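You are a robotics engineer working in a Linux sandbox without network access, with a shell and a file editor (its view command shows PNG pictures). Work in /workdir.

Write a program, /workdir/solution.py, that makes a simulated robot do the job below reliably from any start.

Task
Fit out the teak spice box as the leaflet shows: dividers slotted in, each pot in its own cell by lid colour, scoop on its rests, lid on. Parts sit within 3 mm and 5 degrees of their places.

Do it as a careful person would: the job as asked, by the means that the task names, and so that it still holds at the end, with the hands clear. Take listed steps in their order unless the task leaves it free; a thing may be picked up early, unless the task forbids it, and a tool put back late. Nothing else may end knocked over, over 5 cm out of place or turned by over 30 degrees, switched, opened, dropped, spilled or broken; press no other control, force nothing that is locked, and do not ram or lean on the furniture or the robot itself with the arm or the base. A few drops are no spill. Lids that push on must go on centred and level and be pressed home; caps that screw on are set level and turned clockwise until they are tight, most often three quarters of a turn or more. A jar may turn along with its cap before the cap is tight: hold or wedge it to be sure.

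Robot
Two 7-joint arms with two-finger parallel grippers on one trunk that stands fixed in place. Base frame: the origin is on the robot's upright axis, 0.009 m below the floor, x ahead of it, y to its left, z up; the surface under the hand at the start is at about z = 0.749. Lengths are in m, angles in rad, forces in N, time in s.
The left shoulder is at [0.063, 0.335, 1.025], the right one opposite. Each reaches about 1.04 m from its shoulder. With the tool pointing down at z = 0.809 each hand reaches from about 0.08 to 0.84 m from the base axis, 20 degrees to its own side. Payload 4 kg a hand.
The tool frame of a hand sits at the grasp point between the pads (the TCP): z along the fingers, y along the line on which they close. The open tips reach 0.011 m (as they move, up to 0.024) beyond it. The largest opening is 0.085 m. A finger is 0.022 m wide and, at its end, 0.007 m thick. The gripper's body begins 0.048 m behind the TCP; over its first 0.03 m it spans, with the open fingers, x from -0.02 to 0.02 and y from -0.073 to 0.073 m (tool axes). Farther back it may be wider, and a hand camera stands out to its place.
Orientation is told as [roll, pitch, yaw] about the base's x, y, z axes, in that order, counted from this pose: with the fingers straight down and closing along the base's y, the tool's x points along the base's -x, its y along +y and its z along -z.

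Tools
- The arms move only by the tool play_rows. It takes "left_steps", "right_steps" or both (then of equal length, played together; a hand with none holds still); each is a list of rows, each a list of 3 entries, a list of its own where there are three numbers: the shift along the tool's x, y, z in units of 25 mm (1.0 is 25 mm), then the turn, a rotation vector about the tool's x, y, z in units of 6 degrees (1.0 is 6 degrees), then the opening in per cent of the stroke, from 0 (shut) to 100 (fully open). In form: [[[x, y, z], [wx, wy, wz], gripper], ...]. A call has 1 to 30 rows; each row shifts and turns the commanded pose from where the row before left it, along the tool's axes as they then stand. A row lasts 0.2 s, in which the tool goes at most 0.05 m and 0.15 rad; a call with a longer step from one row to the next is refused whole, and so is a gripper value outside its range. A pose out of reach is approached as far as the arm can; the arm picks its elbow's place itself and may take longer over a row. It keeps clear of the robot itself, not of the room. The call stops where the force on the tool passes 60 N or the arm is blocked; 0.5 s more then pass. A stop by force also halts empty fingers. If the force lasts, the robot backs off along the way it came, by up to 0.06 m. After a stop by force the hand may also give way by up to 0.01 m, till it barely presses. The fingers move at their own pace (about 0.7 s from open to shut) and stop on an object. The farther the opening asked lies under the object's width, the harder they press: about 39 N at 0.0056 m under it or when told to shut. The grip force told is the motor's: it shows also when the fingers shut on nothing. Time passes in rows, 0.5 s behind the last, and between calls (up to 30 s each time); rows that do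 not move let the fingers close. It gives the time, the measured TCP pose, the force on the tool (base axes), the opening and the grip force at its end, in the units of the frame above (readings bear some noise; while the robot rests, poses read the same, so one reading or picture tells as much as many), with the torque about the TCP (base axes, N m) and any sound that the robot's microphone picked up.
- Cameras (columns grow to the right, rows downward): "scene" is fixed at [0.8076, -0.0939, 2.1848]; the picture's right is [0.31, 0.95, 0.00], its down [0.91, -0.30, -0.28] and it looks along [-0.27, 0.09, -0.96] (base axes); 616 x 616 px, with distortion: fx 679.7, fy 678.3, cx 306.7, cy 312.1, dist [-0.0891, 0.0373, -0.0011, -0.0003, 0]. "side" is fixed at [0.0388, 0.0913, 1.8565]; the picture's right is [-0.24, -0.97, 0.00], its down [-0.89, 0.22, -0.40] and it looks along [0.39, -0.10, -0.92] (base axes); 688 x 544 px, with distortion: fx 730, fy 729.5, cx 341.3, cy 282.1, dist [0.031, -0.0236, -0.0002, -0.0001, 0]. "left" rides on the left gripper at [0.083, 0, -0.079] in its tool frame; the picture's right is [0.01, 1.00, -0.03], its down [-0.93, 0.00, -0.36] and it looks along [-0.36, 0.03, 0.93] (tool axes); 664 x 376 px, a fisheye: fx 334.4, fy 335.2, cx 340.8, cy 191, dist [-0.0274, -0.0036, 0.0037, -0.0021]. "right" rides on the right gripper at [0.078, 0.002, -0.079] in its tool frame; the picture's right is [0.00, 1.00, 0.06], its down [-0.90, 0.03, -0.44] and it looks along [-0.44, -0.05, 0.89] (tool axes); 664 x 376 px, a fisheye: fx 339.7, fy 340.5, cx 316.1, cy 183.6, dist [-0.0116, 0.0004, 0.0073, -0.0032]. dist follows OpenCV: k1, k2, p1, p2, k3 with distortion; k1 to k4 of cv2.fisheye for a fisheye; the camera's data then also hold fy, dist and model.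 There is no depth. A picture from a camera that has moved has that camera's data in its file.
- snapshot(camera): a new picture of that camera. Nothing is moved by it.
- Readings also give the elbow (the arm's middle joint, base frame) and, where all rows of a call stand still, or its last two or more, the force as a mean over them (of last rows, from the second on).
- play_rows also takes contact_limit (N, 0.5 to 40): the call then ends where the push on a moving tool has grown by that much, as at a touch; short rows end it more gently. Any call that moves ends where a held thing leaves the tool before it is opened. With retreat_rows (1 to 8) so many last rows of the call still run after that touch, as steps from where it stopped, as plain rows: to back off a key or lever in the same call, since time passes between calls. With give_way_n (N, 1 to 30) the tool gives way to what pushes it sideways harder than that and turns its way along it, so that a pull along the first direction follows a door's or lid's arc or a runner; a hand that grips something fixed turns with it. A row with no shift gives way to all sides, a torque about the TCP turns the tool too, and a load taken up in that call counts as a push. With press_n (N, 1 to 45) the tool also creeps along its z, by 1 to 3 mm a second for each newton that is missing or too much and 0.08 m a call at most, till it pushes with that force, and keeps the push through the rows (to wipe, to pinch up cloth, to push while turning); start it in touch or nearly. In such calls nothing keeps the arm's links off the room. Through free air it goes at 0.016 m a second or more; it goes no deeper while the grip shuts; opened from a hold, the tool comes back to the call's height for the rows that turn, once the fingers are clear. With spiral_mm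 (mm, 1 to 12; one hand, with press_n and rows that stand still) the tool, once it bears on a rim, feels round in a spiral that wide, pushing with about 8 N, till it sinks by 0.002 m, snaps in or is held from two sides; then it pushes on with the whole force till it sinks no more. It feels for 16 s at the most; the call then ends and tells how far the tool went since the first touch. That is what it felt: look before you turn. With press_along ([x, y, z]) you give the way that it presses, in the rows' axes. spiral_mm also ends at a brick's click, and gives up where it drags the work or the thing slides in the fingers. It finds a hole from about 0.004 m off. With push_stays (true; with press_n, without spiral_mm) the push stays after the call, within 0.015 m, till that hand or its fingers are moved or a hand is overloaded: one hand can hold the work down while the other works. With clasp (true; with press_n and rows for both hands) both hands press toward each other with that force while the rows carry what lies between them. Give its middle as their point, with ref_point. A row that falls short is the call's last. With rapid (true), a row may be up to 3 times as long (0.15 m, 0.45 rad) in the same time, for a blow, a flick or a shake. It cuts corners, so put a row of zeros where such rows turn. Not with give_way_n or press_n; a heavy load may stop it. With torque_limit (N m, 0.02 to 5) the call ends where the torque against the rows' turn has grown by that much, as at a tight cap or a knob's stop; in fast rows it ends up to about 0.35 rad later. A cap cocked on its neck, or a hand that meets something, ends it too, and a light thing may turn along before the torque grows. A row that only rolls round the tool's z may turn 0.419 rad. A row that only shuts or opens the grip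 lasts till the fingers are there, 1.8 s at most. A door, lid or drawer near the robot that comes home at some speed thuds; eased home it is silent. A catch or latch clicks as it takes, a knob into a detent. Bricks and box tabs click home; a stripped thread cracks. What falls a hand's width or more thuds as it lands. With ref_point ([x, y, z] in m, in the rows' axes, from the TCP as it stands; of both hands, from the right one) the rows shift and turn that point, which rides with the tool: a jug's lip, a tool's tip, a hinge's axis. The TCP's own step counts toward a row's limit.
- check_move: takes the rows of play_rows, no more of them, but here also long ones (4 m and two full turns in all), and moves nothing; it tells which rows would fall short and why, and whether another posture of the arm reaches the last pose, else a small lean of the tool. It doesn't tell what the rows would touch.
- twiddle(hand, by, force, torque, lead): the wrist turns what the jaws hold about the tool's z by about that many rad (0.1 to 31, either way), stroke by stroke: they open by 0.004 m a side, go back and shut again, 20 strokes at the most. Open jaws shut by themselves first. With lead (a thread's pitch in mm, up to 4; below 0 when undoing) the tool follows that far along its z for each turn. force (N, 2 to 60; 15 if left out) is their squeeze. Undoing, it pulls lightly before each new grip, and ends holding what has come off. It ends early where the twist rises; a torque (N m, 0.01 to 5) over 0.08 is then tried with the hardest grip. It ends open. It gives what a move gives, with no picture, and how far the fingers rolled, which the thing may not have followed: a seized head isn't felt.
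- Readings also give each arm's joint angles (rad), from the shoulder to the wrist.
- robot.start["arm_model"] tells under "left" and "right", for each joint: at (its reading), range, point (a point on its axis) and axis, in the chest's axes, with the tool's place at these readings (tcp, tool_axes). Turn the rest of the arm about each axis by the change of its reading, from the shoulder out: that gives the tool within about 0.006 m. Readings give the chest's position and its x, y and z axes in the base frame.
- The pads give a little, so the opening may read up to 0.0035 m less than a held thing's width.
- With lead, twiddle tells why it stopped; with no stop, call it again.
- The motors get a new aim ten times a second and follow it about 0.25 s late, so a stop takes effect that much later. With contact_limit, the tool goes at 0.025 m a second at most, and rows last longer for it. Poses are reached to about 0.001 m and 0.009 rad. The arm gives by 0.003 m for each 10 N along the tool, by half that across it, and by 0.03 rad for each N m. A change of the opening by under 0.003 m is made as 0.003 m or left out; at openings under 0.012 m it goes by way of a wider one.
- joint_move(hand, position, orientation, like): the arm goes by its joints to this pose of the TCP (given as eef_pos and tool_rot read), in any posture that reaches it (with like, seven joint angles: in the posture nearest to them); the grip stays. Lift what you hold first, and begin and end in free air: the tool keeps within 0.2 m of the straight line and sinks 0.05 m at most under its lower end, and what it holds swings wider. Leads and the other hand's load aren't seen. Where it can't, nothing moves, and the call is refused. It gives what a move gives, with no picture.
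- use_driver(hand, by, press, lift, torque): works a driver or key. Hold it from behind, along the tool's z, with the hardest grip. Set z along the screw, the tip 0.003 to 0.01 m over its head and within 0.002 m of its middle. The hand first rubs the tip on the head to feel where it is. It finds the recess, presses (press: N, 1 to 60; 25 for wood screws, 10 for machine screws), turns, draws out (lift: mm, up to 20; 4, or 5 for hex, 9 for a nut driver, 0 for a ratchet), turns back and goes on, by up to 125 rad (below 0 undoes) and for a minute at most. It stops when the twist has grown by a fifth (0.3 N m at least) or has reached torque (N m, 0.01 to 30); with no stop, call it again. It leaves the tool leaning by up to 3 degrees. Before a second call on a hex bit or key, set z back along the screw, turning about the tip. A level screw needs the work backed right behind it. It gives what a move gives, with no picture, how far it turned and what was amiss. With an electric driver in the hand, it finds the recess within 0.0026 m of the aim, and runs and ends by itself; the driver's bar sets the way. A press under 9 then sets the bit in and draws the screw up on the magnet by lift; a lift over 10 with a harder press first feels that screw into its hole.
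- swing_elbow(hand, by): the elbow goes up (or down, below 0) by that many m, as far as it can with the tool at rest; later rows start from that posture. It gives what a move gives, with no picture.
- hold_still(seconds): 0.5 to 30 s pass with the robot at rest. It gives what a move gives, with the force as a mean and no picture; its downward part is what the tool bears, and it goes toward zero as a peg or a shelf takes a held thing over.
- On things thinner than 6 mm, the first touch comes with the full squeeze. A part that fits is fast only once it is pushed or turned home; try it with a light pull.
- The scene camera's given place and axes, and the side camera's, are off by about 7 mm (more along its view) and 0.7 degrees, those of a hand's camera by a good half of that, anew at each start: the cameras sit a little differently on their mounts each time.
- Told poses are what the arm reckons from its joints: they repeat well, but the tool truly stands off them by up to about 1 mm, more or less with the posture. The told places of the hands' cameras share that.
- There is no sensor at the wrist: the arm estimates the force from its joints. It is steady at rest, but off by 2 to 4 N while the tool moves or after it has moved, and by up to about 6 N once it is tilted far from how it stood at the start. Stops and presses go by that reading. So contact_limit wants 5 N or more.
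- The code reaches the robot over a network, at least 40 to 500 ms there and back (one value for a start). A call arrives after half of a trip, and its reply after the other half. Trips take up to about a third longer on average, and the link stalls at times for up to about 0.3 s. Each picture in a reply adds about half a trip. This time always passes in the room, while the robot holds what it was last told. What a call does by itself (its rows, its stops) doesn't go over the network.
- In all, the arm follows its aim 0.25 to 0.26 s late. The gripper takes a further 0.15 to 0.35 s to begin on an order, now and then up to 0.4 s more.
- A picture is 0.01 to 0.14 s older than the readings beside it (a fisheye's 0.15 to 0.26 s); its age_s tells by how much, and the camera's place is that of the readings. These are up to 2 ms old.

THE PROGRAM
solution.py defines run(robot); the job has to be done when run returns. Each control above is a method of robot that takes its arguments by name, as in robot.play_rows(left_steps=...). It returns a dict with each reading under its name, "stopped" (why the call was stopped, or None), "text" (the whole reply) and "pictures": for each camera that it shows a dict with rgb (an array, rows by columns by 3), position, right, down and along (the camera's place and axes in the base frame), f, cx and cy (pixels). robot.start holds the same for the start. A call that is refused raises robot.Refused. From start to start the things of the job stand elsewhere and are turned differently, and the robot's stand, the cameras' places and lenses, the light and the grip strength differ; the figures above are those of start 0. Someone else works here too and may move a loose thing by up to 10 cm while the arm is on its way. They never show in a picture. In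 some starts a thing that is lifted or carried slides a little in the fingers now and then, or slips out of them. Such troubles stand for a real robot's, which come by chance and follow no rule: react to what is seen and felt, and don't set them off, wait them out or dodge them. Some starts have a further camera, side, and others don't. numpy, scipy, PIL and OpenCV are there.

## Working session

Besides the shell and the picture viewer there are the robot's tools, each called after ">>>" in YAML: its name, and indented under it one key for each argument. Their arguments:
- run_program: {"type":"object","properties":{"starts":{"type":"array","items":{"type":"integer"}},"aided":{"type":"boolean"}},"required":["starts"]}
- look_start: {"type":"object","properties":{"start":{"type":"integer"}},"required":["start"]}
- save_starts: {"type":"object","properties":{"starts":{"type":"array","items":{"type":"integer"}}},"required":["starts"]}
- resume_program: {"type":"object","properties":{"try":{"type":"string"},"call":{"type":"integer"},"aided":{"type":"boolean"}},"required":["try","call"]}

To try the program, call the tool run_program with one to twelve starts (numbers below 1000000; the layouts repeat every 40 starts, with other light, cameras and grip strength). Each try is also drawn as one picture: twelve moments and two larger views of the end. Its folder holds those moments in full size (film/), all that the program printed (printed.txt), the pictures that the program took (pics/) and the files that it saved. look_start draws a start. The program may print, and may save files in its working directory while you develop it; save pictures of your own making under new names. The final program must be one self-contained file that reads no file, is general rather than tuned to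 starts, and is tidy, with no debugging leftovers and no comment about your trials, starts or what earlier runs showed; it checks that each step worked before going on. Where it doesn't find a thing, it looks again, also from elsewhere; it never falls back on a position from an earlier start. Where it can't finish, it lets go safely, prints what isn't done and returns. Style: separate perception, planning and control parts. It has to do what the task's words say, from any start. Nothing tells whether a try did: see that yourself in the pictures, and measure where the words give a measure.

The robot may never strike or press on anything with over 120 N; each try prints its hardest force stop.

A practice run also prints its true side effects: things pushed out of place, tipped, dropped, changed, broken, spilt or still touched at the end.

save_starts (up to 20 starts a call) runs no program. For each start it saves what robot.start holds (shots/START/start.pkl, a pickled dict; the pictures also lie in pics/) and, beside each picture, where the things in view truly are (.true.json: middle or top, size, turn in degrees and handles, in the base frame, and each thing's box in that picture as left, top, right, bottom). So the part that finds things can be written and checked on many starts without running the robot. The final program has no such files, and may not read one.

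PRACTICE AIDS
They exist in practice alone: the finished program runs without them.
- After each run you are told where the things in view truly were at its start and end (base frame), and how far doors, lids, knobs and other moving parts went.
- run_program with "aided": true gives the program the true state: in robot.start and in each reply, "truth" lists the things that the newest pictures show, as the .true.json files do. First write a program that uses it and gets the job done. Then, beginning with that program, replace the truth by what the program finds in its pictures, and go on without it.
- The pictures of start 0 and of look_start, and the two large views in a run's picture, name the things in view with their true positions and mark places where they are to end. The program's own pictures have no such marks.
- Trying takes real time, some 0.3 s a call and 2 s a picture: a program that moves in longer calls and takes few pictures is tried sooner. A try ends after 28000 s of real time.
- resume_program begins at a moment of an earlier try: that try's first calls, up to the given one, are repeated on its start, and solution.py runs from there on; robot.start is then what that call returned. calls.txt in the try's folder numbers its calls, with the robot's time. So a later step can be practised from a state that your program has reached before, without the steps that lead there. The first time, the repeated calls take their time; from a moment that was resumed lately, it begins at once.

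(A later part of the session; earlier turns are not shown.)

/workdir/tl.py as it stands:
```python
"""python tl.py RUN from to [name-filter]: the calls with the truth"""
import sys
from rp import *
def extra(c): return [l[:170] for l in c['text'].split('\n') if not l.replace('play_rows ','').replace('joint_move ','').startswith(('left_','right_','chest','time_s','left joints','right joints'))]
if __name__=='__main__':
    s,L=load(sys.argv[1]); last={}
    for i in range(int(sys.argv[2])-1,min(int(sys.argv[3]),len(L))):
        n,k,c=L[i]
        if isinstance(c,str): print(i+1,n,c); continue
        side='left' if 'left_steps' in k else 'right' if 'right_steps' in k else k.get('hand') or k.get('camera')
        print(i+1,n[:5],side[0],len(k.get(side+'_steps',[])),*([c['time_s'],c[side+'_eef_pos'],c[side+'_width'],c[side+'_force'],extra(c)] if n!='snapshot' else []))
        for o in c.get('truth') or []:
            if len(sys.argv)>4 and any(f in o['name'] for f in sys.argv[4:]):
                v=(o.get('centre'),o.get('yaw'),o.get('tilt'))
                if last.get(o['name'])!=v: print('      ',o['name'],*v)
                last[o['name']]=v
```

```bash
cd /workdir && cat src/e_scene.py devtail.py
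```

```text
# ======================================================================================
# Perception: the things on the table
# ======================================================================================

TABLE_GUESS = 0.742
SURE = {BOX: 0.48, POT: 0.48, SHORT: 0.6, LONG: 0.6, SCOOP: 0.48, LID: 0.5, LEAFLET: 0.65}     # least support


@dataclass
class Rests:
    """Ways in which a part may lie: any of the heights over the table (mm) with any of the rolls and pitches."""
    heights: tuple
    rolls: tuple = (0,)
    pitches: tuple = (0,)

    def poses(self, part, table):
        for height, roll, pitch in itertools.product(self.heights, self.rolls, self.pitches):
            laid = replace(part, frame=turned(pitch * DEG * EX) @ turned(roll * DEG * EY))
            yield replace(part, frame=raised(laid.frame, table + height * MM - laid.lowest()))


@dataclass
class Search:
    """How a shape is sought."""
    rests: list
    turns: np.ndarray       # about the upright, in degrees
    play: tuple             # what is left to the fit: shift (mm), turn and tilt (degrees)
    tries: int              # how many guesses are fitted
    least: float            # the merit that a find needs
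    sides: tuple = (0,)     # rolls that look alike from afar


LAID_OUT = {
    POT: Search([Rests([10])], np.zeros(1), ((2, 2, 3), 4, 6), 4, 0.56),
    SCOOP: Search([Rests([6, 13])], np.arange(0, 360, 2), ((2, 5, 2), 1, (2, 10)), 6, 0.5),
    LID: Search([Rests([8])], np.arange(-45, 45, 3), (2.5, 1, 0.8), 4, 0.52),
    **dict.fromkeys(DIVIDERS, Search([Rests([8])], np.arange(-45, 45, 1.2), ((2, 5, 2), 1, (1, 2)), 4, 0.62))}
FALLEN = {
    POT: Search([Rests((1, 10, 20, 30, 41, 53, 66), (0, 25, 48, 70, 90, 110, 132, 155, 180))],
                np.arange(0, 360, 10), ((2.5, 2.5, 4), 5, 8), 44, 0.56, (0, 180)),
    SCOOP: Search([Rests(range(-2, 76, 8), (0,), range(-24, 25, 8))],
                  np.arange(0, 360, 4), ((2, 5, 3), 2, (3, 10)), 19, 0.52),
    LID: Search([Rests((0, 8, 18, 29, 40), (-5, 0, 5), range(-15, 16, 5))],
                np.arange(-45, 45, 2.5), ((3, 3, 4), 1, 2), 12, 0.55),
    **dict.fromkeys(DIVIDERS, Search(
        [Rests((0, 8, 16, 28, 40), range(0, 180, 30)), Rests((2, 10, 22, 40), (0, 90), (-9, -4, 4, 9)),
         Rests((2, 10), (60, 90, 120), (-19, -14, 14, 19)), Rests((22, 50, 64), (90,))],
        np.arange(-90, 90, 2.5), ((2.5, 6, 4), 1.2, (2, 10)), 30, 0.6, (0, 180)))}
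APART = {POT: 0.025, LID: 0.05, SCOOP: (0.008, 0.03), SHORT: (0.005, 0.06), LONG: (0.005, 0.06)}


def resting_play(thing, shift, turn, tilt):
    """The freedom of a thing that lies on something, in level axes through its middle or a standing pot's top."""
    pivot = thing.core()[-1] if thing.shape is POT and is_standing(thing) else thing.middle
    level = pose(pivot, rotation(heading(np.cross(thing.frame[:3, 1], EZ)) * EZ))
    return Play([thing], shift, (*np.broadcast_to(tilt, 2), turn), pivot=inverse(thing.frame) @ level)


def is_standing(part):
    return lean(part.frame) < 25 * DEG


def find_box(views, centre, half):
    """The box as the best of the views shows it, its size still rough; or None."""
    found = []
    for view in views:
        chart = Chart([view], centre, half, 3 * MM)
        guesses = [next(chart.sweep(Thing(BOX, pose(TABLE_GUESS * EZ), scale), np.arange(-36, 37, 3) * DEG, 1, 0.03))
                   for scale in np.arange(0.82, 1.08, 0.035)]
        score, box = max(guesses, key=lambda guess: guess[0])
        if fit([box], [view], [Play([box], (4, 4, 2), (0, 0, 1.5), 0.02)]).support(box) > SURE[BOX]:
            found.append((score, box))
    return max(found, key=lambda guess: guess[0])[1] if found else None


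def calibrate(box, views):
    """Fits the box and its size together with how each camera really sits. Gives the cameras' corrections, or None."""
    mounts = {camera: Play([view for view in views if view.camera == camera], (4, 4, 15), 0.5)
              for camera in sorted({view.camera for view in views})}
    plays = [Play([box], 15, (0.02, 0.02, 3), 0.05), *mounts.values()]
    for view in views:
        told = view.frame
        fit([box], [view], [Play([view], (7, 7, 12), 0.5)], reach=round(8 / length(view.eye - box.middle)))
        plays.append(Play([view], 0.3, 0.05))
        plays[-1].used[:6] = difference(inverse(told) @ view.frame, pose()) / plays[-1].spread[:6]
    for _ in range(2):
        match = fit([box], views, plays, reach=3)
    strays = [length(play.used) for play in plays[1 + len(mounts):]]
    if min(match.support(box, view) for view in views) < 0.8 * SURE[BOX] or max(strays) > 8:
        return None
    return {camera: nudged(pose(), play.used * play.spread) for camera, play in mounts.items()}


def name_colours(colours):
    """Gives each colour a lid colour of its own. Also tells how far the worst one is off."""
    colours, known = np.array(colours), np.array(list(LID_COLOURS.values()), float)
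    if len(colours) > 8:
        colours = (colours - colours.mean(0)) / colours.std(0) * known.std(0) + known.mean(0)
    gaps = colours[:, None] - known
    costs = length(gaps - 0.6 * gaps.mean(-1, keepdims=True))
    rows, columns = linear_sum_assignment(costs ** 2)
    return [list(LID_COLOURS)[column] for column in columns], costs[rows, columns].max()


def colour_at(points, views, others=Solids()):
    """The colour that the views mostly show at the points, or None. The brighter views may hold glare and count less."""
    seen = [(view, view.sees(points, others)) for view in views if len(points)]
    enough = max([6] + [mask.sum() for _, mask in seen]) / 2
    found = [np.median(view.colours(view.pixels(points[mask])), 0) for view, mask in seen if mask.sum() > enough]
    return np.mean(sorted(found, key=min)[:(len(found) + 1) // 2], 0) if found else None


def is_another(pot, colour):
    """Whether the colour seen on its lid shows that this is not the pot it was taken for."""
    return colour is not None and is_standing(pot) and shade_gap(colour, pot.colour) > 55


def spread_out(things, distance):
    """The things, less those within the distance of an earlier one."""
    kept = []
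    for thing in things:
        if all(length((thing.middle - other.middle)[:2]) > distance for other in kept):
            kept.append(thing)
    return kept


class Scene:
    """What is known of the box, the leaflet and the parts."""

    def __init__(self, box):
        self.box, self.leaflet, self.parts, self.places = box, None, [], []
        self.left_edge = box.middle[1] + 0.67
        self.lost = []          # pots that were known and are missing now
        self.homes = []         # the parts as they were laid out
        self.bumps = Solids()   # where the fingers met something unknown

    @property
    def table(self):
        return self.box.frame[2, 3]

    def others(self, thing=None):
        return [other for other in (self.box, self.leaflet, *self.parts) if other not in (None, thing)]

    def tall_things(self):
        """The leaflet, and the wall that runs along the table's left edge."""
        edge = max([self.left_edge] + [part.middle[1] + 0.024 for part in self.parts])
        wall = Solids([block((-2000, 2000), (0, 100), (0, 2000))]).placed(pose(edge * EY))
        return wall + solids_of(filter(None, [self.leaflet]))

    def fixtures(self):
        """All that the fingers have to keep clear of besides the box and the parts."""
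        holders = [SCOOP_HOLDERS.placed(home.frame, home.scale) for home in self.homes if home.shape is SCOOP]
        return sum(holders, self.tall_things() + self.bumps)

    def free_level(self):
        """A height that is clear of the filled box and of all parts."""
        tops = [part.solids().skin()[:, 2].max() + 0.006 for part in self.parts]
        return max(tops + [self.table + (FLOOR + POT_HEIGHT) * self.box.scale * MM + 0.012])

    def part_at(self, place):
        return next((part for part in self.parts if place.has(part, self.box)), None)

    def empty_places(self):
        return [place for place in self.places if not self.part_at(place)]

    def loose(self):
        seated = [self.part_at(place) for place in self.places]
        return [part for part in self.parts if part not in seated]

    def of_shape(self, shape):
        return [part for part in self.parts if part.shape is shape]

    def missing(self):
        return {shape: count - len(self.of_shape(shape)) for shape, count in KIT.items()
                if count > len(self.of_shape(shape))}

    def is_in_box(self, part):
        return bool((np.abs(carry(inverse(self.box.frame), part.middle)[:2]) < 0.122 * self.box.scale).all())

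    def is_on_rests(self, part):
        """Whether this is the scoop and lies on its rests, though perhaps rolled or shifted along them."""
        core = carry(inverse(self.box.frame), part.core()) / (self.box.scale * MM)
        off_line = length(core[:, ::2] - [TROUGH_X, SCOOP_AXIS_Z]).max()
        return part.shape is SCOOP and off_line < 5 and core[0, 1] < core[-1, 1]

    def move_box(self, frame, held=None):
        """Takes the box to be at the frame, with all that lies in it."""
        for part in self.parts:
            if part is not held and self.is_in_box(part):
                part.frame = frame @ inverse(self.box.frame) @ part.frame
        self.box.frame = frame

    def box_with_dividers(self):
        """The box as one thing with the top edges of its dividers."""
        edges, solids = [BOX.edges], BOX.solids
        for place in (place for place in self.places if place.shape in DIVIDERS):
            frame = twins(pose(np.multiply(place.position, MM)), place.shape)[0]
            tops = place.shape.edges[place.shape.edges[:, 2] > (DIVIDER_HEIGHT - 1) * MM]
            edges.append(np.c_[carry(frame, tops[:, :3]), tops[:, 3:] @ frame[:3, :3].T])
            solids += place.shape.solids.placed(frame)
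        return replace(self.box, shape=replace(BOX, edges=np.vstack(edges), solids=solids))

    def find_leaflet(self, views):
        chart = Chart(views, self.box.middle + 0.25 * EX, (0.3, 0.48), 3 * MM)
        standing = Thing(LEAFLET, pose((self.table + 5 * MM) * EZ, rotation(-60 * DEG * EY)), 1.0)
        for _, leaflet in chart.sweep(standing, np.arange(-36, 37, 2) * DEG, 4, (0.015, 0.03)):
            if fit([leaflet], views, [Play([leaflet], 6, 2, 0.005)], reach=16).support(leaflet) > SURE[LEAFLET]:
                self.leaflet = leaflet
                return True
        return False

    def read_leaflet(self, view):
        """The lid colours of the filled box in the leaflet: rows from the back, each from the right; or None."""
        lids = [np.array([146.4, -74.0, 0]) + np.array([[-12.41, 1.86], [1.86, 13.92], [0, 0]]) @ cell
                for cell in itertools.product(range(3), range(4))]
        spots = [self.leaflet.points(lid + ring(1.5, 0, 8)[:, :3] / MM) for lid in lids]
        if not view.sees(np.vstack(spots)).all():
            return None
        names, worst = name_colours([colour_at(spot, [view]) for spot in spots])
        return names if worst < 50 else None

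    def track(self, thing, views, shift=(2.5, 2.5, 0.5)):
        """Brings a resting thing's pose up to date. Tells whether it is there; None if the views don't show."""
        trial, others = replace(thing), self.others(thing)
        tilt = {POT: 1.5, SHORT: (0.3, 1.5), LONG: (0.3, 1.5), SCOOP: (1, 5), LID: 0.3, BOX: 0.02}[thing.shape]
        if thing.shape is POT:
            fit([trial], views, [resting_play(trial, shift, 1.0, 2.0)], others, reach=16)
            if lean(trial.frame) < 2.5 * DEG:
                trial.frame, tilt = pose(trial.middle - POT_HEIGHT / 2 * trial.scale * MM * EZ), 0.05
        trials = [trial.rolled(roll * DEG) for roll in ((0, 12, -12, 28, -28) if thing.shape is SCOOP else (0,))]
        match, trial = max(((fit([one], views, [resting_play(one, shift, 1.0, tilt)], others, reach=16), one)
                            for one in trials), key=lambda found: found[0].support(found[1]))
        if len(match.found(trial)) < 12:
            return None
        colour = colour_at(trial.swatch(), views, solids_of(others)) if thing.shape is POT else None
        if match.support(trial) < 0.9 * SURE[thing.shape] or is_another(thing, colour):
            return False
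        if thing is self.box:
            self.move_box(trial.frame)
        thing.frame = trial.frame
        return True

    def seek_box(self, views, held=None):
        chart = Chart(views, self.box.middle, 0.34, 3 * MM)
        for _, box in chart.sweep(self.box, np.arange(-45, 46, 3) * DEG, 3, 0.03):
            before = self.box.frame
            if fit([box], views, [Play([box], (4, 4, 0.3), (0, 0, 1.5))]).support(box) > 0.6 * SURE[BOX]:
                self.move_box(box.frame, held)
                if self.track(self.box, views, (2.5, 2.5, 0.2)):
                    return True
                self.move_box(before, held)
        return False

    def review(self, views, centre, radius):
        """Brings the box and the loose parts round the centre up to date. Tells whether the box was seen."""
        box_seen = self.track(self.box, views, (2.5, 2.5, 0.2))
        if box_seen is False:
            box_seen = self.seek_box(views)
        for part in self.loose():
            if length((part.middle - centre)[:2]) < radius and self.track(part, views) is False:
                self.lose(part)
        return bool(box_seen)

    def lose(self, part):
        self.parts.remove(part)
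        if part.shape is POT:
            self.lost.append(part)

    def seek(self, shapes, chart, searches):
        """Adds the missing parts of the shapes that the chart shows."""
        for shape in filter(self.missing().get, shapes):
            for merit, part in self.finds(shape, chart, searches[shape]):
                if shape in self.missing() and merit > searches[shape].least and not self.clashes(part):
                    self._add(part, chart.views)

    def leads(self, shape, chart):
        """What on the chart deserves a closer look for a missing part of the shape."""
        search = FALLEN[shape]
        likely = [part for merit, part in self.finds(shape, chart, search) if merit > search.least - 0.08]
        return spread_out(likely, 0.05)[:self.missing()[shape] + 1]

    def finds(self, shape, chart, search):
        """What on the chart may be a missing part of the shape, the likeliest first: a list of (merit, part)."""
        known, wanted, tried, found = solids_of(self.others()), self.missing()[shape], [], []
        for _, part in sorted(self._guesses(chart, shape, search), key=lambda guess: -guess[0]):
            alike = sum(length(part.middle - middle) < 20 * MM and abs(lean(part.frame) - angle) < 15 * DEG
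                        for middle, angle in tried)
            if len(tried) < wanted + search.tries and alike < 3 and not self.clashes(part, known):
                tried.append((part.middle, lean(part.frame)))
                found += [self._examine(part.rolled(roll * DEG), chart.views, search, known) for roll in search.sides]
        found.sort(key=lambda item: -item[0])
        rolls = {POT: (0,), LID: (0,), SCOOP: range(0, 360, 24)}.get(shape, (0, 20, -20))
        for (_, part), roll in itertools.product(found[:wanted + search.tries // 10], rolls):
            found.append(self._examine(part.rolled(roll * DEG), chart.views, search, known))
        return sorted(found, key=lambda item: -item[0])

    def _palette(self, shape):
        """The colours that a missing part of the shape may have, as far as they are known."""
        lost = [tuple(old.colour) for old in self.lost]
        return {LID: (), POT: tuple(lost) if len(lost) == self.missing().get(POT) else ()}.get(shape, (LIGHT_WOOD,))

    def _guesses(self, chart, shape, search):
        for rests in search.rests:
            for part in rests.poses(Thing(shape, pose(), self.box.scale), self.table):
                turns = [0] if shape is POT and math.sin(lean(part.frame)) < 0.1 else search.turns * DEG
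                yield from chart.sweep(part, turns, KIT[shape] + 5, APART[shape], self._palette(shape))

    def _examine(self, part, views, search, known):
        """Fits a guess, and gives its support less what speaks against it."""
        match = fit([part], views, [resting_play(part, *search.play)], self.others(), 12)
        colour, palette = colour_at(part.swatch(), views, known), self._palette(part.shape)
        strange = 0.0 if not palette else 0.6 if colour is None else 1 - likeness(colour, palette)
        expected = {SHORT: 160, LONG: 160, SCOOP: 60 * len(views)}.get(part.shape, 80)
        hidden = max(0.0, 1 - len(match.found(part)) / expected)
        sunk = part.lowest() < self.table - 3 * MM
        part.info = (round(match.support(part), 2), len(match.found(part)), round(float(strange), 1))
        return match.support(part) - 0.12 * strange - 0.4 * hidden - 0.2 * sunk + 0.02 * is_standing(part), part

    def clashes(self, part, known=None):
        known = known or solids_of(self.others())
        least = 12 * MM if part.shape is POT else 1.5 * MM
        return (known.near(part.middle, 0.15).distance(part.core()) < least).mean() > 0.35

    def _add(self, part, views):
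        self.parts.append(part)
        if part.shape is not POT:
            return
        colour = colour_at(part.swatch(), views, solids_of(self.others()))
        part.colour = np.full(3, 128.0) if colour is None else colour
        if len(self.of_shape(POT) + self.lost) > KIT[POT]:
            old = min(self.lost, key=lambda old: 5 * shade_gap(part.colour, old.colour) + length(part.colour - old.colour))
            self.lost.remove(old)
            if not is_another(replace(old, frame=part.frame), colour):
                part.colour = old.colour
        pots = self.of_shape(POT) + self.lost
        for pot, name in zip(pots, name_colours([pot.colour for pot in pots])[0]):
            pot.label = name


# ---- development only
import pickle, time, traceback
_run, _LOG, _OUT, _STATE = run, [], [], {"n": 0, "t": 0}
np.set_printoptions(precision=2, suppress=True, linewidth=200)
def note(*a): _OUT.append(f"[{_STATE['n']} {_STATE['t']:.0f}s] " + " ".join(str(x) for x in a))
_print = print
def print(*a): note("PRINT", *a); _print(f"[{_STATE['n']}]", *a)
def _d(a, b): return difference(a, b) / np.r_[[MM] * 3, [DEG] * 3]
class _Rec:
    def __init__(self, robot): self.robot, self.start, self.Refused = robot, robot.start, robot.Refused
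    def __getattr__(self, name):
        def call(**kw):
            _STATE["n"] += 1
            try: r = getattr(self.robot, name)(**kw)
            except self.Refused as e:
                _LOG.append((name, kw, str(e))); note("REFUSED", name, e); raise
            c = dict(r); c["pictures"] = {k: {**p, "rgb": cv2.imencode(".png", np.asarray(p["rgb"]))[1]} for k, p in (r.get("pictures") or {}).items()} if not _STATE.get("replay") else {}
            _LOG.append((name, kw, c)); _STATE["t"] = r.get("time_s", _STATE["t"])
            if r.get("stopped"): note("STOP", r["stopped"][:150], [(s, r[s + "_force"]) for s in ("left", "right") if s + "_steps" in kw])
            if "left_elbow" in r: _STATE["elbow"] = max(_STATE.get("elbow", (0, 0)), (r["left_elbow"][1] * (_STATE["n"] > 6), _STATE["n"]))
            for l in r.get("text", "").split("\n"):
                if any(w in l for w in ("leant", "out of reach", "sound", "heard", "thud")): note("TEXT", l[:150])
            return r
        return call
def _wrap(owner, name, after):
    f = getattr(owner, name) if not isinstance(owner, dict) else owner[name]
    def g(*a, **k):
        pre = after(*a, **k); next(pre); r = None
        try:
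            r = f(*a, **k); return r
        finally:
            try: pre.send(r)
            except StopIteration: pass
    if isinstance(owner, dict): owner[name] = g
    else: setattr(owner, name, g)
_FITS = []
def _a(things, views, plays, others=(), reach=12):
    f0 = things[0].frame; m = yield
    _STATE["fit"] = f"{things[0].shape.kind} sup {m.support(things[0]):.2f} " + " ".join(f"{m.support(things[0], v):.2f}/{len(m.found(things[0], v))}" for v in views)
    _FITS.append((_STATE["n"], replace(things[0]), views, [replace(o) for o in others], m.support(things[0]))) if _STATE.get("keep") else None
    if _STATE.get("loud"): note("   fit", _STATE["fit"], "moved", _d(things[0].frame, f0))
_wrap(globals(), "fit", _a)
def _a(box, views):
    r = yield
    note("calibrate", box.frame[:3, 3] / MM, round(heading(box.frame[:3, 0]) / DEG, 2), round(box.scale, 4), _STATE["fit"], r and {k: _d(v, pose()) for k, v in r.items()})
_wrap(globals(), "calibrate", _a)
def _a(colours):
    r = yield
    if len(colours) == 12: note("colours", *r[0], round(r[1]))
_wrap(globals(), "name_colours", _a)
def _a(self, views):
    r = yield
    note("leaflet", r, _STATE["fit"])
_wrap(Scene, "find_leaflet", _a)
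def _a(self, thing, views, *a):
    f0 = thing.frame; r = yield
    note("track", thing.label, r, _STATE["fit"], "moved", _d(thing.frame, f0))
_wrap(Scene, "track", _a)
def _a(self, part, *a):
    r = yield
    part.merit = r[0]
_wrap(Scene, "_examine", _a)
def _desc(part): return f"{part.shape.kind} {getattr(part, 'merit', 0):.2f} {getattr(part, 'info', '')} {np.round(part.middle / MM, 1)} lean {lean(part.frame) / DEG:.1f} x {part.frame[:3, 0]} z {part.frame[:3, 2]}"
def _a(self, part, views):
    yield
    note("add", _desc(part), part.label, part.colour)
_wrap(Scene, "_add", _a)
def _a(self, part):
    note("lose", part.shape.kind, part.label); yield
_wrap(Scene, "lose", _a)
def _a(self, *a):
    r = yield
    for part in r: note("lead", _desc(part))
_wrap(Scene, "leads", _a)
def _a(self, *a):
    r = yield
    note("seek_box", r, self.box.frame[:3, 3] / MM)
_wrap(Scene, "seek_box", _a)
def _a(self, centre, *a):
    note("survey", centre, "cpu", round(time.process_time())); yield
_wrap(Lookout, "survey", _a)
def _a(self, point, shape, *a):
    note("inspect", point, shape.kind); yield
_wrap(Lookout, "inspect", _a)
def _a(self, *a, **k):
    _STATE["loud"] = 1; yield
    _STATE["loud"] = 0
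_wrap(Handling, "find_box", _a); _wrap(Handling, "find_in_hand", _a)
def _a(self):
    t = self.transfer
    def tell(st):
        yaw, slant = self.lookout.hands[st.side].reach.split(st.frame)
        return f"{st.side} cost {st.cost:.2f} gap {st.gap / MM} yaw {yaw / DEG:.0f} tilt {length(slant) / DEG:.0f} hold {st.hold.frame[:3, 3] / MM}"
    note(f"take cost {t.cost:.2f}:", tell(t.take), "->", tell(t.put), "" if t.meeting is None else f"MEETING {t.meeting[:3, 3]}")
    yield
_wrap(Handling, "take", _a)
def _a(self, stance):
    yield
    note("  width", round(self.hand.width / MM, 1), "of", round(self.width / MM, 1), "err", _d(self.hand.frame, stance.frame), "force", self.hand.readings[self.hand.side + "_force"])
_wrap(Handling, "note_grasp", _a)
def _a(self, place):
    yield
    note("  inserted", _d(self.hand.frame, self.seat(place)), "force", self.hand.readings[self.hand.side + "_force"], "width", round(self.hand.width / MM, 1))
_wrap(Handling, "insert", _a)
def _a(self, *goals, **k):
    r = yield
    e = separation(self.frame, goals[-1])
    if not r and (e[0] > 0.0045 or e[1] > 0.02): note("  SHORT", self.side, _d(self.frame, goals[-1]), goals[-1][:3, 3], np.array(self.readings[self.side + "_joint angles"]))
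_wrap(Hand, "move", _a)
def _a(self, place):
    note("=====", place.title); yield
    p = self.scene.part_at(place)
    note("  RESULT", place.title, p and _d(p.frame, nearest_twin(place.frame(self.scene.box), p)))
    if _STATE.get("until") == place.title and p or _STATE["n"] > _STATE.get("most", 1400): raise Mishap("dev stop")
_wrap(Job, "attempt", _a)
def run(robot):
    t0, c0 = time.time(), time.process_time()
    try: _run(_Rec(robot))
    except Exception: print(traceback.format_exc()[-900:])
    if not _STATE.get("replay"):
        if "truth" in robot.start:
            for c in robot.start["pictures"]:
                if c in ("scene", "side"): _Rec(robot).snapshot(camera=c)
        print("real", round(time.time() - t0), "cpu", round(time.process_time() - c0), "elbow", _STATE.get("elbow"))
        pickle.dump((dict(robot.start), _LOG), open("log.pkl", "wb")); open("notes.txt", "w").write("\n".join(_OUT) + "\n")
```

```bash
cd /workdir && grep -n "===== scoop" runs/024_start149/notes.txt | head -3; awk '/===== scoop/{f=1} f' runs/024_start149/notes.txt | cut -c1-220 | head -70
```

```text
363:[600 1534s] ===== scoop
400:[641 1643s] ===== scoop
418:[692 1747s] ===== scoop
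[600 1534s] ===== scoop
[608 1561s] track  True box sup 0.76 0.78/128 0.73/115 moved [ 0.98 -0.29  0.   -0.   -0.   -0.11]
[608 1561s] track yellow True pot sup 0.84 0.82/87 0.83/85 moved [ 0.12 -0.25  0.49 -0.07 -0.12  0.06]
[608 1561s] track grey True pot sup 0.78 0.73/76 0.80/91 moved [ 0.51  0.49  0.25 -0.01 -0.08  0.01]
[608 1561s] track red True pot sup 0.80 0.79/93 0.78/96 moved [ 0.68  0.07 -0.09  0.01 -0.12 -0.02]
[608 1561s] track orange True pot sup 0.83 0.84/96 0.80/94 moved [ 0.36 -0.4   0.57 -0.07 -0.1  -0.05]
[608 1561s] track teal True pot sup 0.79 0.81/79 0.75/95 moved [ 0.67  0.24  0.13  0.01 -0.05  0.01]
[608 1561s] track purple True pot sup 0.73 0.73/97 0.71/96 moved [ 0.22  0.07 -0.06 -0.02 -0.08 -0.  ]
[608 1561s] track green True pot sup 0.77 0.75/89 0.77/80 moved [ 0.63 -0.45  0.64 -0.05 -0.1   0.04]
[608 1561s] track pink True pot sup 0.85 0.83/94 0.85/98 moved [-0.9  -0.21  0.13 -0.02 -0.05  0.03]
[608 1561s] track brown True pot sup 0.75 0.71/92 0.76/96 moved [ 0.26 -0.19  0.86 -0.05 -0.04  0.07]
[608 1561s] track blue True pot sup 0.85 0.83/94 0.85/93 moved [ 0.75 -0.05  0.18  0.03 -0.08  0.13]
[608 1561s] track black True pot sup 0.66 0.61/92 0.71/79 moved [ 0.02 -0.05 -0.08 -0.03 -0.09  0.01]
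[608 1561s] track white True pot sup 0.82 0.83/92 0.76/69 moved [ 0.02  0.31  0.63  0.02 -0.01  0.1 ]
[608 1561s] lose scoop 
[608 1561s] inspect [0.58 0.3  0.75] scoop
[614 1580s] track  True box sup 0.64 0.54/13 0.67/24 0.43/11 moved [ 0.33  0.12 -0.06 -0.   -0.   -0.11]
[614 1580s] add scoop 0.80 (np.float64(0.79), 176, 0.0) [581.6 303.2 753.5] lean 7.6 x [ 0.99 -0.03 -0.13] z [ 0.13 -0.01  0.99]  None
[619 1605s] track  True scoop sup 0.71 0.71/58 moved [-0.31 -0.04 -0.42 -0.42  3.26  0.06]
[619 1605s] take cost 2.12: left cost 0.27 gap 12.0 yaw -272 tilt 11 hold [ 0.   -4.44 20.51] -> left cost 1.86 gap 6.0 yaw -262 tilt 0 hold [ 0.   -4.44 20.51] 
[623 1619s]   width 11.3 of 11.5 err [ 0.18  0.14  0.03 -0.16  0.21 -0.11] force [-2.0, -2.0, 1.8]
[628 1627s]    fit box sup 0.80 0.82/99 0.76/103 moved [-0.11 -0.35  0.2  -0.   -0.01  0.07]
[628 1627s]    fit scoop sup 0.66 0.72/49 0.55/43 moved [-0.06  0.19 -0.1   0.25 -2.12 -0.1 ]
[628 1627s]    fit scoop sup 0.67 0.76/49 0.53/43 moved [-0.08  0.44 -1.28  0.89 -6.02 -0.05]
[628 1627s]    fit scoop sup 0.67 0.77/49 0.52/43 moved [-0.08  0.45 -1.39  0.9  -6.53 -0.01]
[631 1630s]    fit box sup 0.79 0.82/86 0.75/95 moved [ 0.   -0.13 -0.19  0.01 -0.03 -0.05]
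[631 1630s]    fit scoop sup 0.73 0.78/48 0.63/43 moved [-0.38 -0.24  0.06  0.1   0.54  0.  ]
[631 1630s]    fit scoop sup 0.73 0.78/48 0.63/43 moved [-0.37 -0.25  0.27  0.29  0.69 -0.01]
[631 1630s]    fit scoop sup 0.73 0.78/48 0.63/43 moved [-0.37 -0.25  0.3   0.3   0.72 -0.01]
[636 1636s]    fit box sup 0.79 0.82/71 0.74/88 moved [ 0.11  0.33  0.28 -0.   -0.03  0.01]
[636 1636s]    fit scoop sup 0.74 0.77/50 0.66/43 moved [ 0.3   0.48  0.18 -0.17  0.07 -0.  ]
[636 1636s]    fit scoop sup 0.74 0.77/50 0.66/43 moved [ 0.29  0.47  0.02 -0.35  0.08  0.01]
[636 1636s]    fit scoop sup 0.74 0.77/50 0.67/43 moved [ 0.29  0.47  0.02 -0.36  0.08  0.01]
[636 1636s]   inserted [ 0.58  0.38  3.16 -0.53  0.33  0.03] force [0.3, -1.5, 3.5] width 11.3
[641 1643s] track  True scoop sup 0.76 0.67/58 0.81/59 moved [ -0.35  -0.18  -0.88   5.06 -43.87   0.64]
[641 1643s] track  True scoop sup 0.71 0.66/57 0.72/60 moved [ 0.   -0.01 -0.19 -0.34 -0.73  0.06]
[641 1643s]   RESULT scoop None
[641 1643s] ===== scoop
[645 1663s] track  True scoop sup 0.71 0.71/51 moved [-0.41 -0.03  0.27  1.37 -1.54  0.14]
[649 1676s] STOP stopped in row 10 (right hand): the force on the tool changed by as much as was asked; the commanded pose now lies on the row's line, as far along as  [('right', [-1.0, 0.0, 0.4])]
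[656 1684s] track  True scoop sup 0.69 0.68/58 0.68/60 moved [ 0.07  0.18  1.96 -1.08 12.1  -0.17]
[656 1684s] track  True scoop sup 0.74 0.74/58 0.70/60 moved [ 0.    0.    0.22  0.21 -0.37  0.02]
[658 1691s] STOP stopped in row 10 (right hand): the force on the tool changed by as much as was asked; the commanded pose now lies on the row's line, as far along as  [('right', [-0.3, -0.3, 0.8])]
[665 1700s] track  True scoop sup 0.70 0.67/59 0.70/60 moved [-0.11 -0.23 -0.23  0.25  4.21  0.01]
[665 1700s] track  True scoop sup 0.71 0.68/59 0.70/60 moved [-0.01  0.02  0.01  0.07  0.28  0.  ]
[667 1707s] STOP stopped in row 10 (right hand): the force on the tool changed by as much as was asked; the commanded pose now lies on the row's line, as far along as  [('right', [-0.4, -0.2, -0.8])]
[674 1716s] track  True scoop sup 0.70 0.67/58 0.69/60 moved [ 0.05 -0.12 -0.01 -0.32  0.23  0.01]
[674 1716s] track  True scoop sup 0.70 0.67/58 0.69/60 moved [ 0.01 -0.01 -0.01 -0.04 -0.24  0.03]
[676 1722s] STOP stopped in row 10 (right hand): the force on the tool changed by as much as was asked; the commanded pose now lies on the row's line, as far along as  [('right', [-0.7, 0.0, 0.5])]
[683 1731s] track  True scoop sup 0.72 0.71/59 0.69/60 moved [ 0.11  0.11  0.14  0.17 -4.47  0.03]
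[683 1731s] track  True scoop sup 0.72 0.71/59 0.69/60 moved [-0.   -0.02 -0.02 -0.07  0.3  -0.01]
[685 1738s] STOP stopped in row 10 (right hand): the force on the tool changed by as much as was asked; the commanded pose now lies on the row's line, as far along as  [('right', [-1.1, -0.3, 0.0])]
[692 1747s] track  True scoop sup 0.74 0.74/58 0.71/60 moved [ 0.04  0.66  0.15  0.02 -1.77 -0.12]
[692 1747s] track  True scoop sup 0.74 0.74/58 0.71/60 moved [ 0.   -0.   -0.03 -0.06 -0.13  0.  ]
[692 1747s]   RESULT scoop None
[692 1747s] ===== scoop
[694 1755s] track  True scoop sup 0.73 0.73/54 moved [ 0.28 -0.41 -0.49  0.54  0.49 -0.04]
[698 1768s] STOP stopped in row 10 (right hand): the force on the tool changed by as much as was asked; the commanded pose now lies on the row's line, as far along as  [('right', [-0.4, 0.2, 1.0])]
[705 1776s] track  True scoop sup 0.70 0.68/59 0.69/60 moved [-0.41 -0.14  0.37 -0.95  5.32  0.14]
[705 1776s] track  True scoop sup 0.70 0.69/59 0.69/60 moved [-0.01 -0.01  0.03 -0.02  0.32 -0.01]
[707 1784s] STOP stopped in row 11 (right hand): the force on the tool changed by as much as was asked; the commanded pose now lies on the row's line, as far along as  [('right', [-0.8, 0.1, -1.0])]
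[714 1792s] track  True scoop sup 0.78 0.75/58 0.77/60 moved [ -0.01  -0.     0.18   3.67 -26.17  -0.28]
[714 1792s] track  True scoop sup 0.72 0.72/57 0.69/60 moved [-0.01 -0.01  0.02 -0.08  0.67 -0.01]
[716 1799s] STOP stopped in row 10 (right hand): the force on the tool changed by as much as was asked; the commanded pose now lies on the row's line, as far along as  [('right', [-0.4, -0.6, 0.9])]
[723 1808s] track  True scoop sup 0.71 0.73/57 0.67/60 moved [ 0.16 -0.78  0.11 -0.73  4.01  0.04]
[723 1808s] track  True scoop sup 0.70 0.72/57 0.66/60 moved [-0.   -0.01 -0.01 -0.04  0.24 -0.  ]
[725 1815s] STOP stopped in row 10 (right hand): the force on the tool changed by as much as was asked; the commanded pose now lies on the row's line, as far along as  [('right', [-0.3, 0.4, 0.6])]
[732 1824s] track  True scoop sup 0.70 0.71/55 0.66/60 moved [-0.38  1.69 -0.03  0.23 -1.83  0.02]
[732 1824s] track  True scoop sup 0.70 0.70/55 0.66/60 moved [-0.01  0.04  0.   -0.06  0.48 -0.01]
[734 1831s] STOP stopped in row 10 (right hand): the force on the tool changed by as much as was asked; the commanded pose now lies on the row's line, as far along as  [('right', [0.5, 0.0, 0.2])]
```

```bash
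cd /workdir && cat pv.py | head -30; python tl.py 024/149 630 684 | cut -c1-200
```

```text
"""python pv.py RUN:call[:x,y,zoom] ...: logged pictures"""
import sys
from rp import *
ims=[];C={}
for a in sys.argv[1:]:
    r,n,*w=a.split(':'); L=C.get(r) or C.setdefault(r,load(r)[1])
    for cam,p in L[int(n)-1][2]['pictures'].items():
        im=cv2.imdecode(p['rgb'],1)[...,::-1].copy()
        if w:
            x,y,z=map(float,w[0].split(',')); im=cv2.warpAffine(im,np.array([[z,0,332-z*x],[0,z,188-z*y]]),(664,376),flags=cv2.INTER_CUBIC)
        cv2.putText(im,f'{r} {n} {cam}',(3,12),0,.45,(0,255,255)); ims.append(im)
mont(ims,2,'v/a.png')
630 snaps r 0
631 snaps l 0
632 play_ l 3 1633.1 [0.6342, -0.0498, 0.8102] 0.0113 [1.2, -1.0, 2.5] []
633 play_ l 4 1634.7 [0.6352, -0.0491, 0.8032] 0.0113 [-0.2, -1.2, 2.1] []
634 play_ l 4 1636.3 [0.6353, -0.049, 0.7958] 0.0113 [0.3, -1.5, 3.5] []
635 snaps r 0
636 snaps l 0
637 play_ l 2 1639.3 [0.6353, -0.049, 0.7962] 0.024 [0.3, -1.4, 3.6] []
638 play_ l 7 1641.6 [0.6387, -0.0486, 0.8263] 0.024 [-1.3, -1.8, 0.9] []
639 play_ l 4 1643.3 [0.6383, -0.0485, 0.8654] 0.024 [0.1, -0.7, 2.1] []
640 snaps r 0
641 snaps l 0
642 play_ l 30 1652.5 [0.5591, 0.0785, 0.9557] 0.0852 [2.0, -0.1, 1.0] []
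643 play_ l 16 1656.5 [0.5243, 0.1368, 0.9959] 0.0852 [0.4, -0.2, 1.7] []
644 play_ r 27 1662.8 [0.5994, -0.0489, 0.8838] 0.0852 [0.0, -0.5, -1.1] []
645 snaps r 0
646 play_ r 20 1669.2 [0.6333, -0.0494, 0.8665] 0.024 [0.5, -0.2, -1.5] []
647 play_ r 5 1671.0 [0.6324, -0.0491, 0.8321] 0.024 [0.1, 0.7, -0.5] []
648 play_ r 5 1672.9 [0.6311, -0.0494, 0.8033] 0.0168 [-1.0, 0.5, -2.2] []
649 play_ r 14 1675.8 [0.6313, -0.0495, 0.7942] 0.0168 [-1.0, 0.0, 0.4] ["stopped in row 10 (right hand): the force on the tool changed by as much as was asked; the commanded pose now lies on the row'
650 play_ r 2 1677.4 [0.6309, -0.0496, 0.7946] 0.0113 [-1.5, -0.2, -0.6] []
651 play_ r 4 1679.1 [0.6324, -0.0487, 0.7946] 0.0113 [-1.1, 0.3, 1.9] []
652 play_ r 2 1680.5 [0.6331, -0.0495, 0.7939] 0.0163 [0.8, 0.1, 0.8] []
653 play_ r 7 1682.7 [0.6338, -0.0488, 0.8235] 0.0161 [-0.2, 0.0, -2.8] []
654 play_ r 4 1684.4 [0.634, -0.0498, 0.8641] 0.0161 [-0.8, 0.6, -1.0] []
655 snaps l 0
656 snaps r 0
657 play_ r 9 1688.4 [0.631, -0.0492, 0.8024] 0.0161 [0.8, -0.6, -1.0] []
658 play_ r 13 1691.2 [0.6307, -0.0492, 0.7944] 0.0161 [-0.3, -0.3, 0.8] ["stopped in row 10 (right hand): the force on the tool changed by as much as was asked; the commanded pose now lies on the row
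659 play_ r 2 1692.9 [0.6305, -0.0492, 0.7946] 0.0113 [-0.2, -0.5, 0.1] []
660 play_ r 4 1694.5 [0.6326, -0.0493, 0.7946] 0.0113 [-1.0, -0.3, 1.8] []
661 play_ r 2 1696.0 [0.6326, -0.0491, 0.794] 0.0161 [-0.7, -0.3, 0.0] []
662 play_ r 7 1698.2 [0.6341, -0.0485, 0.8234] 0.0161 [0.1, 0.7, -1.7] []
663 play_ r 4 1699.9 [0.633, -0.0501, 0.8644] 0.0161 [0.4, 0.2, -1.7] []
664 snaps l 0
665 snaps r 0
666 play_ r 9 1703.9 [0.6311, -0.0493, 0.8025] 0.0161 [-0.3, 0.4, -1.2] []
667 play_ r 13 1706.7 [0.6315, -0.0494, 0.794] 0.0161 [-0.4, -0.2, -0.8] ["stopped in row 10 (right hand): the force on the tool changed by as much as was asked; the commanded pose now lies on the row
668 play_ r 2 1708.4 [0.631, -0.0492, 0.7945] 0.0113 [-2.3, -0.1, 0.2] []
669 play_ r 4 1710.0 [0.6327, -0.0489, 0.7943] 0.0113 [-0.8, 0.5, 1.2] []
670 play_ r 2 1711.7 [0.6324, -0.0489, 0.7939] 0.0161 [-0.7, 0.7, 0.0] []
671 play_ r 7 1713.9 [0.6342, -0.0487, 0.823] 0.0161 [-0.1, 0.1, -1.3] []
672 play_ r 4 1715.5 [0.6325, -0.0489, 0.8642] 0.0161 [0.3, -0.1, -2.1] []
673 snaps l 0
674 snaps r 0
675 play_ r 9 1719.6 [0.6313, -0.0497, 0.8027] 0.0161 [-0.3, -0.9, -1.4] []
676 play_ r 13 1722.4 [0.6311, -0.0495, 0.7944] 0.0163 [-0.7, 0.0, 0.5] ["stopped in row 10 (right hand): the force on the tool changed by as much as was asked; the commanded pose now lies on the row'
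677 play_ r 2 1724.0 [0.6305, -0.0496, 0.7945] 0.0113 [0.1, 0.3, -1.1] []
678 play_ r 4 1725.7 [0.6328, -0.0492, 0.7946] 0.0113 [-0.7, -0.1, 0.9] []
679 play_ r 2 1727.3 [0.633, -0.0494, 0.7939] 0.0163 [0.3, 0.1, 0.6] []
680 play_ r 7 1729.6 [0.6343, -0.0484, 0.8237] 0.0161 [0.4, -0.3, -0.2] []
681 play_ r 4 1731.2 [0.6333, -0.0502, 0.8638] 0.0161 [0.2, -0.6, -1.0] []
682 snaps l 0
683 snaps r 0
684 play_ r 9 1735.3 [0.6308, -0.05, 0.8023] 0.0161 [-0.3, -0.1, -0.4] []
```

```bash
cd /workdir && for s in 120 121 122 123 130 131 136 138 139 142 146; do echo "== $s"; awk '/===== scoop/{f=1} /===== lid/{f=0} f' runs/024_start$s/notes.txt | grep -E "take cost|inserted|RESULT|track  True scoop" | awk '{ if ($0 ~ /track/) {n++; if (n%2==0) print} else print}' | cut -c1-170; done
```

```text
== 120
[473 1051s]   RESULT scoop None
[477 1076s] take cost 1.31: left cost 0.33 gap 12.0 yaw -278 tilt 6 hold [ 0.   -4.56 20.39] -> left cost 0.98 gap 6.0 yaw -275 tilt 0 hold [ 0.   -4.56 20.39] 
[494 1102s]   inserted [-0.88 -0.84  4.11 -0.31  0.13  0.2 ] force [0.0, 1.1, 0.0] width 11.5
[499 1108s] track  True scoop sup 0.68 0.65/57 0.67/60 moved [-0.09 -0.4  -1.01  1.15 12.89 -0.05]
[499 1108s]   RESULT scoop None
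[501 1114s] track  True scoop sup 0.65 0.65/59 moved [-0.07 -0.57  0.39  0.07 -1.51  0.24]
[512 1133s] track  True scoop sup 0.65 0.61/57 0.65/60 moved [-0.01  0.01 -0.04  0.    0.51 -0.03]
[521 1146s] track  True scoop sup 0.66 0.61/57 0.67/60 moved [ 0.01  0.   -0.04 -0.06 -0.46  0.02]
[521 1146s]   RESULT scoop [ 0.07  0.79 -1.2  -0.4   0.2   0.03]
== 121
[446 925s] take cost 1.57: left cost 0.21 gap 12.0 yaw -270 tilt 6 hold [ 0.   -4.97 20.02] -> left cost 1.35 gap 6.0 yaw -271 tilt 0 hold [ 0.   -4.97 20.02] 
[463 951s]   inserted [-0.52 -0.1   3.09  0.13 -0.05 -0.16] force [3.2, 0.5, -1.8] width 12.9
[468 956s] track  True scoop sup 0.59 0.53/59 0.62/59 moved [-0.05 -0.18  0.33 -0.27  7.78 -0.14]
[468 956s]   RESULT scoop None
[470 962s] track  True scoop sup 0.67 0.67/58 moved [-0.31 -0.65  0.4   1.24 -2.4  -0.15]
[481 981s] track  True scoop sup 0.63 0.55/58 0.68/59 moved [ 0.03 -0.04 -0.09 -0.21 -1.55  0.1 ]
[481 981s]   RESULT scoop [-0.14  0.04  0.6  -0.37  0.81  0.06]
== 122
[446 1022s]   RESULT scoop None
[450 1048s] take cost 1.64: left cost 0.28 gap 12.0 yaw -273 tilt 7 hold [ 0.   -5.02 19.98] -> left cost 1.37 gap 6.0 yaw -273 tilt 0 hold [ 0.   -5.02 19.98] 
[467 1076s]   inserted [0.7  0.28 6.09 0.48 1.26 0.27] force [1.4, -1.5, -0.5] width 12.7
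[472 1082s] track  True scoop sup 0.70 0.62/57 0.75/59 moved [-0.13  0.59  1.15  0.04 -8.53 -0.09]
[472 1082s]   RESULT scoop None
[474 1088s] track  True scoop sup 0.62 0.62/58 moved [-0.28 -0.54 -0.7  -0.78 -2.84  0.35]
[485 1109s] track  True scoop sup 0.67 0.60/57 0.70/59 moved [-0.01  0.04  0.05  0.19  1.45 -0.04]
[492 1120s] track  True scoop sup 0.68 0.63/57 0.70/58 moved [-0.01 -0.04  0.   -0.04  0.46 -0.02]
[501 1134s] track  True scoop sup 0.68 0.63/56 0.69/59 moved [ 0.   -0.03  0.05  0.02  0.22  0.01]
[510 1148s] track  True scoop sup 0.67 0.58/56 0.72/60 moved [ 0.    0.01  0.03  0.06  0.27 -0.01]
[519 1163s] track  True scoop sup 0.65 0.59/57 0.67/60 moved [-0.   -0.   -0.01 -0.02 -0.1   0.  ]
[519 1163s]   RESULT scoop None
[532 1189s] track  True scoop sup 0.66 0.60/57 0.70/58 moved [-0.09  0.71  0.33  0.25 -1.03  0.03]
[539 1200s] track  True scoop sup 0.64 0.59/58 0.66/58 moved [ 0.3  -0.11  0.27 -0.04 -0.08 -0.06]
[548 1213s] track  True scoop sup 0.66 0.61/56 0.68/59 moved [-0.03 -0.02 -0.2   0.74  6.4   0.03]
[548 1213s]   RESULT scoop [-0.31  0.19  0.85  0.65  0.01  0.19]
== 123
[448 989s] take cost 1.16: left cost 0.24 gap 12.0 yaw -272 tilt 6 hold [ 0.   -4.5  20.45] -> left cost 0.91 gap 6.0 yaw -274 tilt 0 hold [ 0.   -4.5  20.45] 
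[465 1016s]   inserted [ 0.49  1.18  3.92 -0.56  1.88  0.16] force [-0.8, 0.8, 2.3] width 11.6
[470 1021s] track  True scoop sup 0.64 0.58/57 0.67/60 moved [-0.12  1.12 -0.7   1.46 19.49 -0.1 ]
[470 1021s]   RESULT scoop None
[472 1028s] track  True scoop sup 0.67 0.67/58 moved [-0.48 -1.22  0.68  0.   -0.92  0.22]
[483 1047s] track  True scoop sup 0.61 0.54/57 0.65/60 moved [-0.    0.01 -0.08 -0.05  0.31 -0.02]
[492 1061s] track  True scoop sup 0.58 0.48/54 0.64/59 moved [-0.    0.16 -0.06  0.2   1.39 -0.08]
[501 1074s] track  True scoop sup 0.59 0.49/53 0.66/59 moved [ 0.    0.01  0.03  0.05 -0.25  0.02]
[510 1088s] track  True scoop sup 0.61 0.52/57 0.66/60 moved [-0.   -0.03 -0.01 -0.14 -0.31  0.01]
[510 1088s]   RESULT scoop [-0.27 -0.71 -0.57 -0.59 -0.35 -0.02]
== 130
[557 1612s] take cost 1.18: left cost 0.25 gap 12.0 yaw -274 tilt 10 hold [ 0.   -4.51 20.44] -> left cost 0.93 gap 6.0 yaw -266 tilt 0 hold [ 0.   -4.51 20.44] 
[574 1644s]   inserted [-0.11 -0.75  4.3  -0.23 -0.08  0.19] force [-0.3, -0.4, 2.0] width 11.5
[579 1650s] track  True scoop sup 0.62 0.48/53 0.71/60 moved [  0.17  -0.12  -1.16   0.85 -10.98   0.02]
[579 1650s]   RESULT scoop None
[581 1658s] track  True scoop sup 0.70 0.70/57 moved [-0.15 -0.79  0.58  0.04  2.25 -0.17]
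[592 1681s] track  True scoop sup 0.61 0.51/52 0.66/60 moved [ 0.01  0.02 -0.08  0.03 -0.58  0.03]
[601 1697s] track  True scoop sup 0.58 0.47/57 0.66/60 moved [ 0.04 -0.05  0.03  0.1  -2.46  0.13]
[610 1714s] track  True scoop sup 0.62 0.50/53 0.69/60 moved [-0.02 -0.01  0.04 -0.11  1.09 -0.09]
[610 1714s]   RESULT scoop [ 0.1   0.32 -1.28 -0.1   0.81  0.  ]
== 131
[463 951s] take cost 1.17: left cost 0.22 gap 12.0 yaw -274 tilt 6 hold [ 0.   -4.52 20.44] -> left cost 0.95 gap 6.0 yaw -280 tilt 0 hold [ 0.   -4.52 20.44] 
[480 978s]   inserted [-0.17 -0.05  2.45 -0.25 -0.56  0.28] force [1.8, 1.5, 0.9] width 11.7
[485 984s] track  True scoop sup 0.62 0.53/58 0.68/60 moved [ 0.06 -0.25 -0.88  2.35 11.49 -0.04]
[485 984s]   RESULT scoop None
[487 991s] track  True scoop sup 0.67 0.67/58 moved [-0.84 -0.68  0.58  0.43 -0.83 -0.05]
[498 1012s] track  True scoop sup 0.60 0.50/58 0.66/60 moved [ 0.02 -0.02 -0.06 -0.3  -1.33  0.08]
[507 1025s] track  True scoop sup 0.63 0.56/58 0.67/59 moved [ 0.    0.01 -0.03 -0.03 -0.14  0.  ]
[516 1039s] track  True scoop sup 0.65 0.54/58 0.72/60 moved [ 0.01 -0.   -0.03 -0.1  -0.47  0.02]
[516 1039s]   RESULT scoop [ 0.09 -0.23 -0.72 -0.27 -0.63  0.17]
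== 136
[459 1091s] take cost 1.20: left cost 0.22 gap 12.0 yaw -266 tilt 11 hold [ 0.   -4.58 20.38] -> left cost 0.98 gap 6.0 yaw -260 tilt 0 hold [ 0.   -4.58 20.38] 
[476 1121s]   inserted [ 0.2  -0.43  4.31  0.14 -0.29 -0.23] force [0.5, -2.0, 1.8] width 11.6
[481 1127s] track  True scoop sup 0.70 0.60/58 0.76/60 moved [  0.28  -0.59   0.56   4.31 -20.76  -0.12]
[481 1127s]   RESULT scoop None
[483 1135s] track  True scoop sup 0.67 0.67/56 moved [ 0.11 -0.62 -0.27 -0.42  3.08 -0.02]
[494 1156s] track  True scoop sup 0.65 0.62/58 0.66/60 moved [-0.01  0.08 -0.1   0.25 -0.81  0.  ]
[503 1171s] track  True scoop sup 0.65 0.62/58 0.66/60 moved [ 0.   -0.04  0.05 -0.17  0.68 -0.03]
[503 1171s]   RESULT scoop [ 0.34 -0.43  0.91  0.48 -1.51  0.07]
== 138
[450 968s] take cost 1.62: left cost 0.21 gap 12.0 yaw -268 tilt 6 hold [ 0.   -5.05 19.95] -> left cost 1.41 gap 6.0 yaw -268 tilt 0 hold [ 0.   -5.05 19.95] 
[467 995s]   inserted [ 0.72 -0.62  5.57 -0.04  3.79  0.33] force [-0.1, -1.1, 1.7] width 12.7
[472 1000s] track  True scoop sup 0.65 0.54/53 0.73/58 moved [ 0.09 -0.48 -0.24  0.13  0.88  0.12]
[472 1000s]   RESULT scoop [ 0.07 -0.45 -0.32  0.14  2.03  0.05]
== 139
[435 1148s] take cost 1.18: left cost 0.23 gap 12.0 yaw -271 tilt 5 hold [ 0.   -4.57 20.39] -> left cost 0.96 gap 6.0 yaw -270 tilt 0 hold [ 0.   -4.57 20.39] 
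[452 1182s]   inserted [ 0.29 -0.23  1.61  0.75  0.06 -0.18] force [-0.3, 1.0, 3.6] width 10.4
[457 1190s] track  True scoop sup 0.66 0.58/58 0.70/58 moved [-0.04 -0.5   0.7  -0.4  -6.38  0.02]
[457 1190s]   RESULT scoop None
[459 1198s] track  True scoop sup 0.69 0.69/56 moved [ 0.02 -0.2  -0.09  0.54  1.34  0.09]
[470 1222s] track  True scoop sup 0.63 0.58/58 0.66/60 moved [ 0.   -0.    0.01 -0.02 -0.06 -0.  ]
[479 1240s] track  True scoop sup 0.66 0.61/58 0.68/59 moved [-0.01  0.05 -0.03  0.08  0.63 -0.06]
[479 1240s]   RESULT scoop [ 0.02  0.04  0.72 -0.15  1.19  0.02]
== 142
[466 1037s] take cost 1.48: left cost 0.61 gap 12.0 yaw -273 tilt 6 hold [ 0.   -4.4  20.54] -> left cost 0.86 gap 6.0 yaw -273 tilt 0 hold [ 0.   -4.4  20.54] 
[483 1066s]   inserted [-0.23 -0.26  3.77  0.52  1.07  0.1 ] force [1.9, 0.4, 2.3] width 11.1
[488 1072s] track  True scoop sup 0.62 0.58/52 0.63/60 moved [-0.09 -0.79 -0.05 -0.24 13.84 -0.26]
[488 1072s]   RESULT scoop None
[502 1102s] track  True scoop sup 0.70 0.70/56 moved [ 0.25 -0.04  0.21  1.37 -0.07  0.03]
[513 1122s] track  True scoop sup 0.68 0.00/0 0.68/60 moved [ 0.01  0.19 -0.94 -0.13 -0.02 -0.01]
[522 1137s] track  True scoop sup 0.69 0.00/0 0.69/60 moved [-0.02 -0.   -0.04  0.01  1.33 -0.07]
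[522 1137s]   RESULT scoop [-0.24  0.01 -2.16  0.02 -1.73  0.02]
== 146
[444 1088s] take cost 2.12: left cost 0.25 gap 12.0 yaw -272 tilt 12 hold [ 0.   -1.12 21.61] -> left cost 1.79 gap 6.0 yaw -257 tilt 10 hold [ 0.   -1.12 21.61] 
[461 1120s]   inserted [-0.91 -0.4   4.12  0.21 -0.46 -0.03] force [1.3, -0.5, 1.2] width 11.0
[466 1127s] track  True scoop sup 0.70 0.63/57 0.72/58 moved [ 0.02 -0.05 -1.26 -2.88 11.41 -0.02]
[466 1127s]   RESULT scoop None
[471 1144s] track  True scoop sup 0.69 0.69/56 moved [-0.82 -1.06  0.66  0.76  0.63  0.03]
[482 1167s] track  True scoop sup 0.67 0.63/54 0.67/58 moved [-0.   -0.03 -0.1  -0.27  0.3  -0.04]
[482 1167s]   RESULT scoop [-0.97 -0.43 -1.65 -1.11  1.67 -0.05]
```

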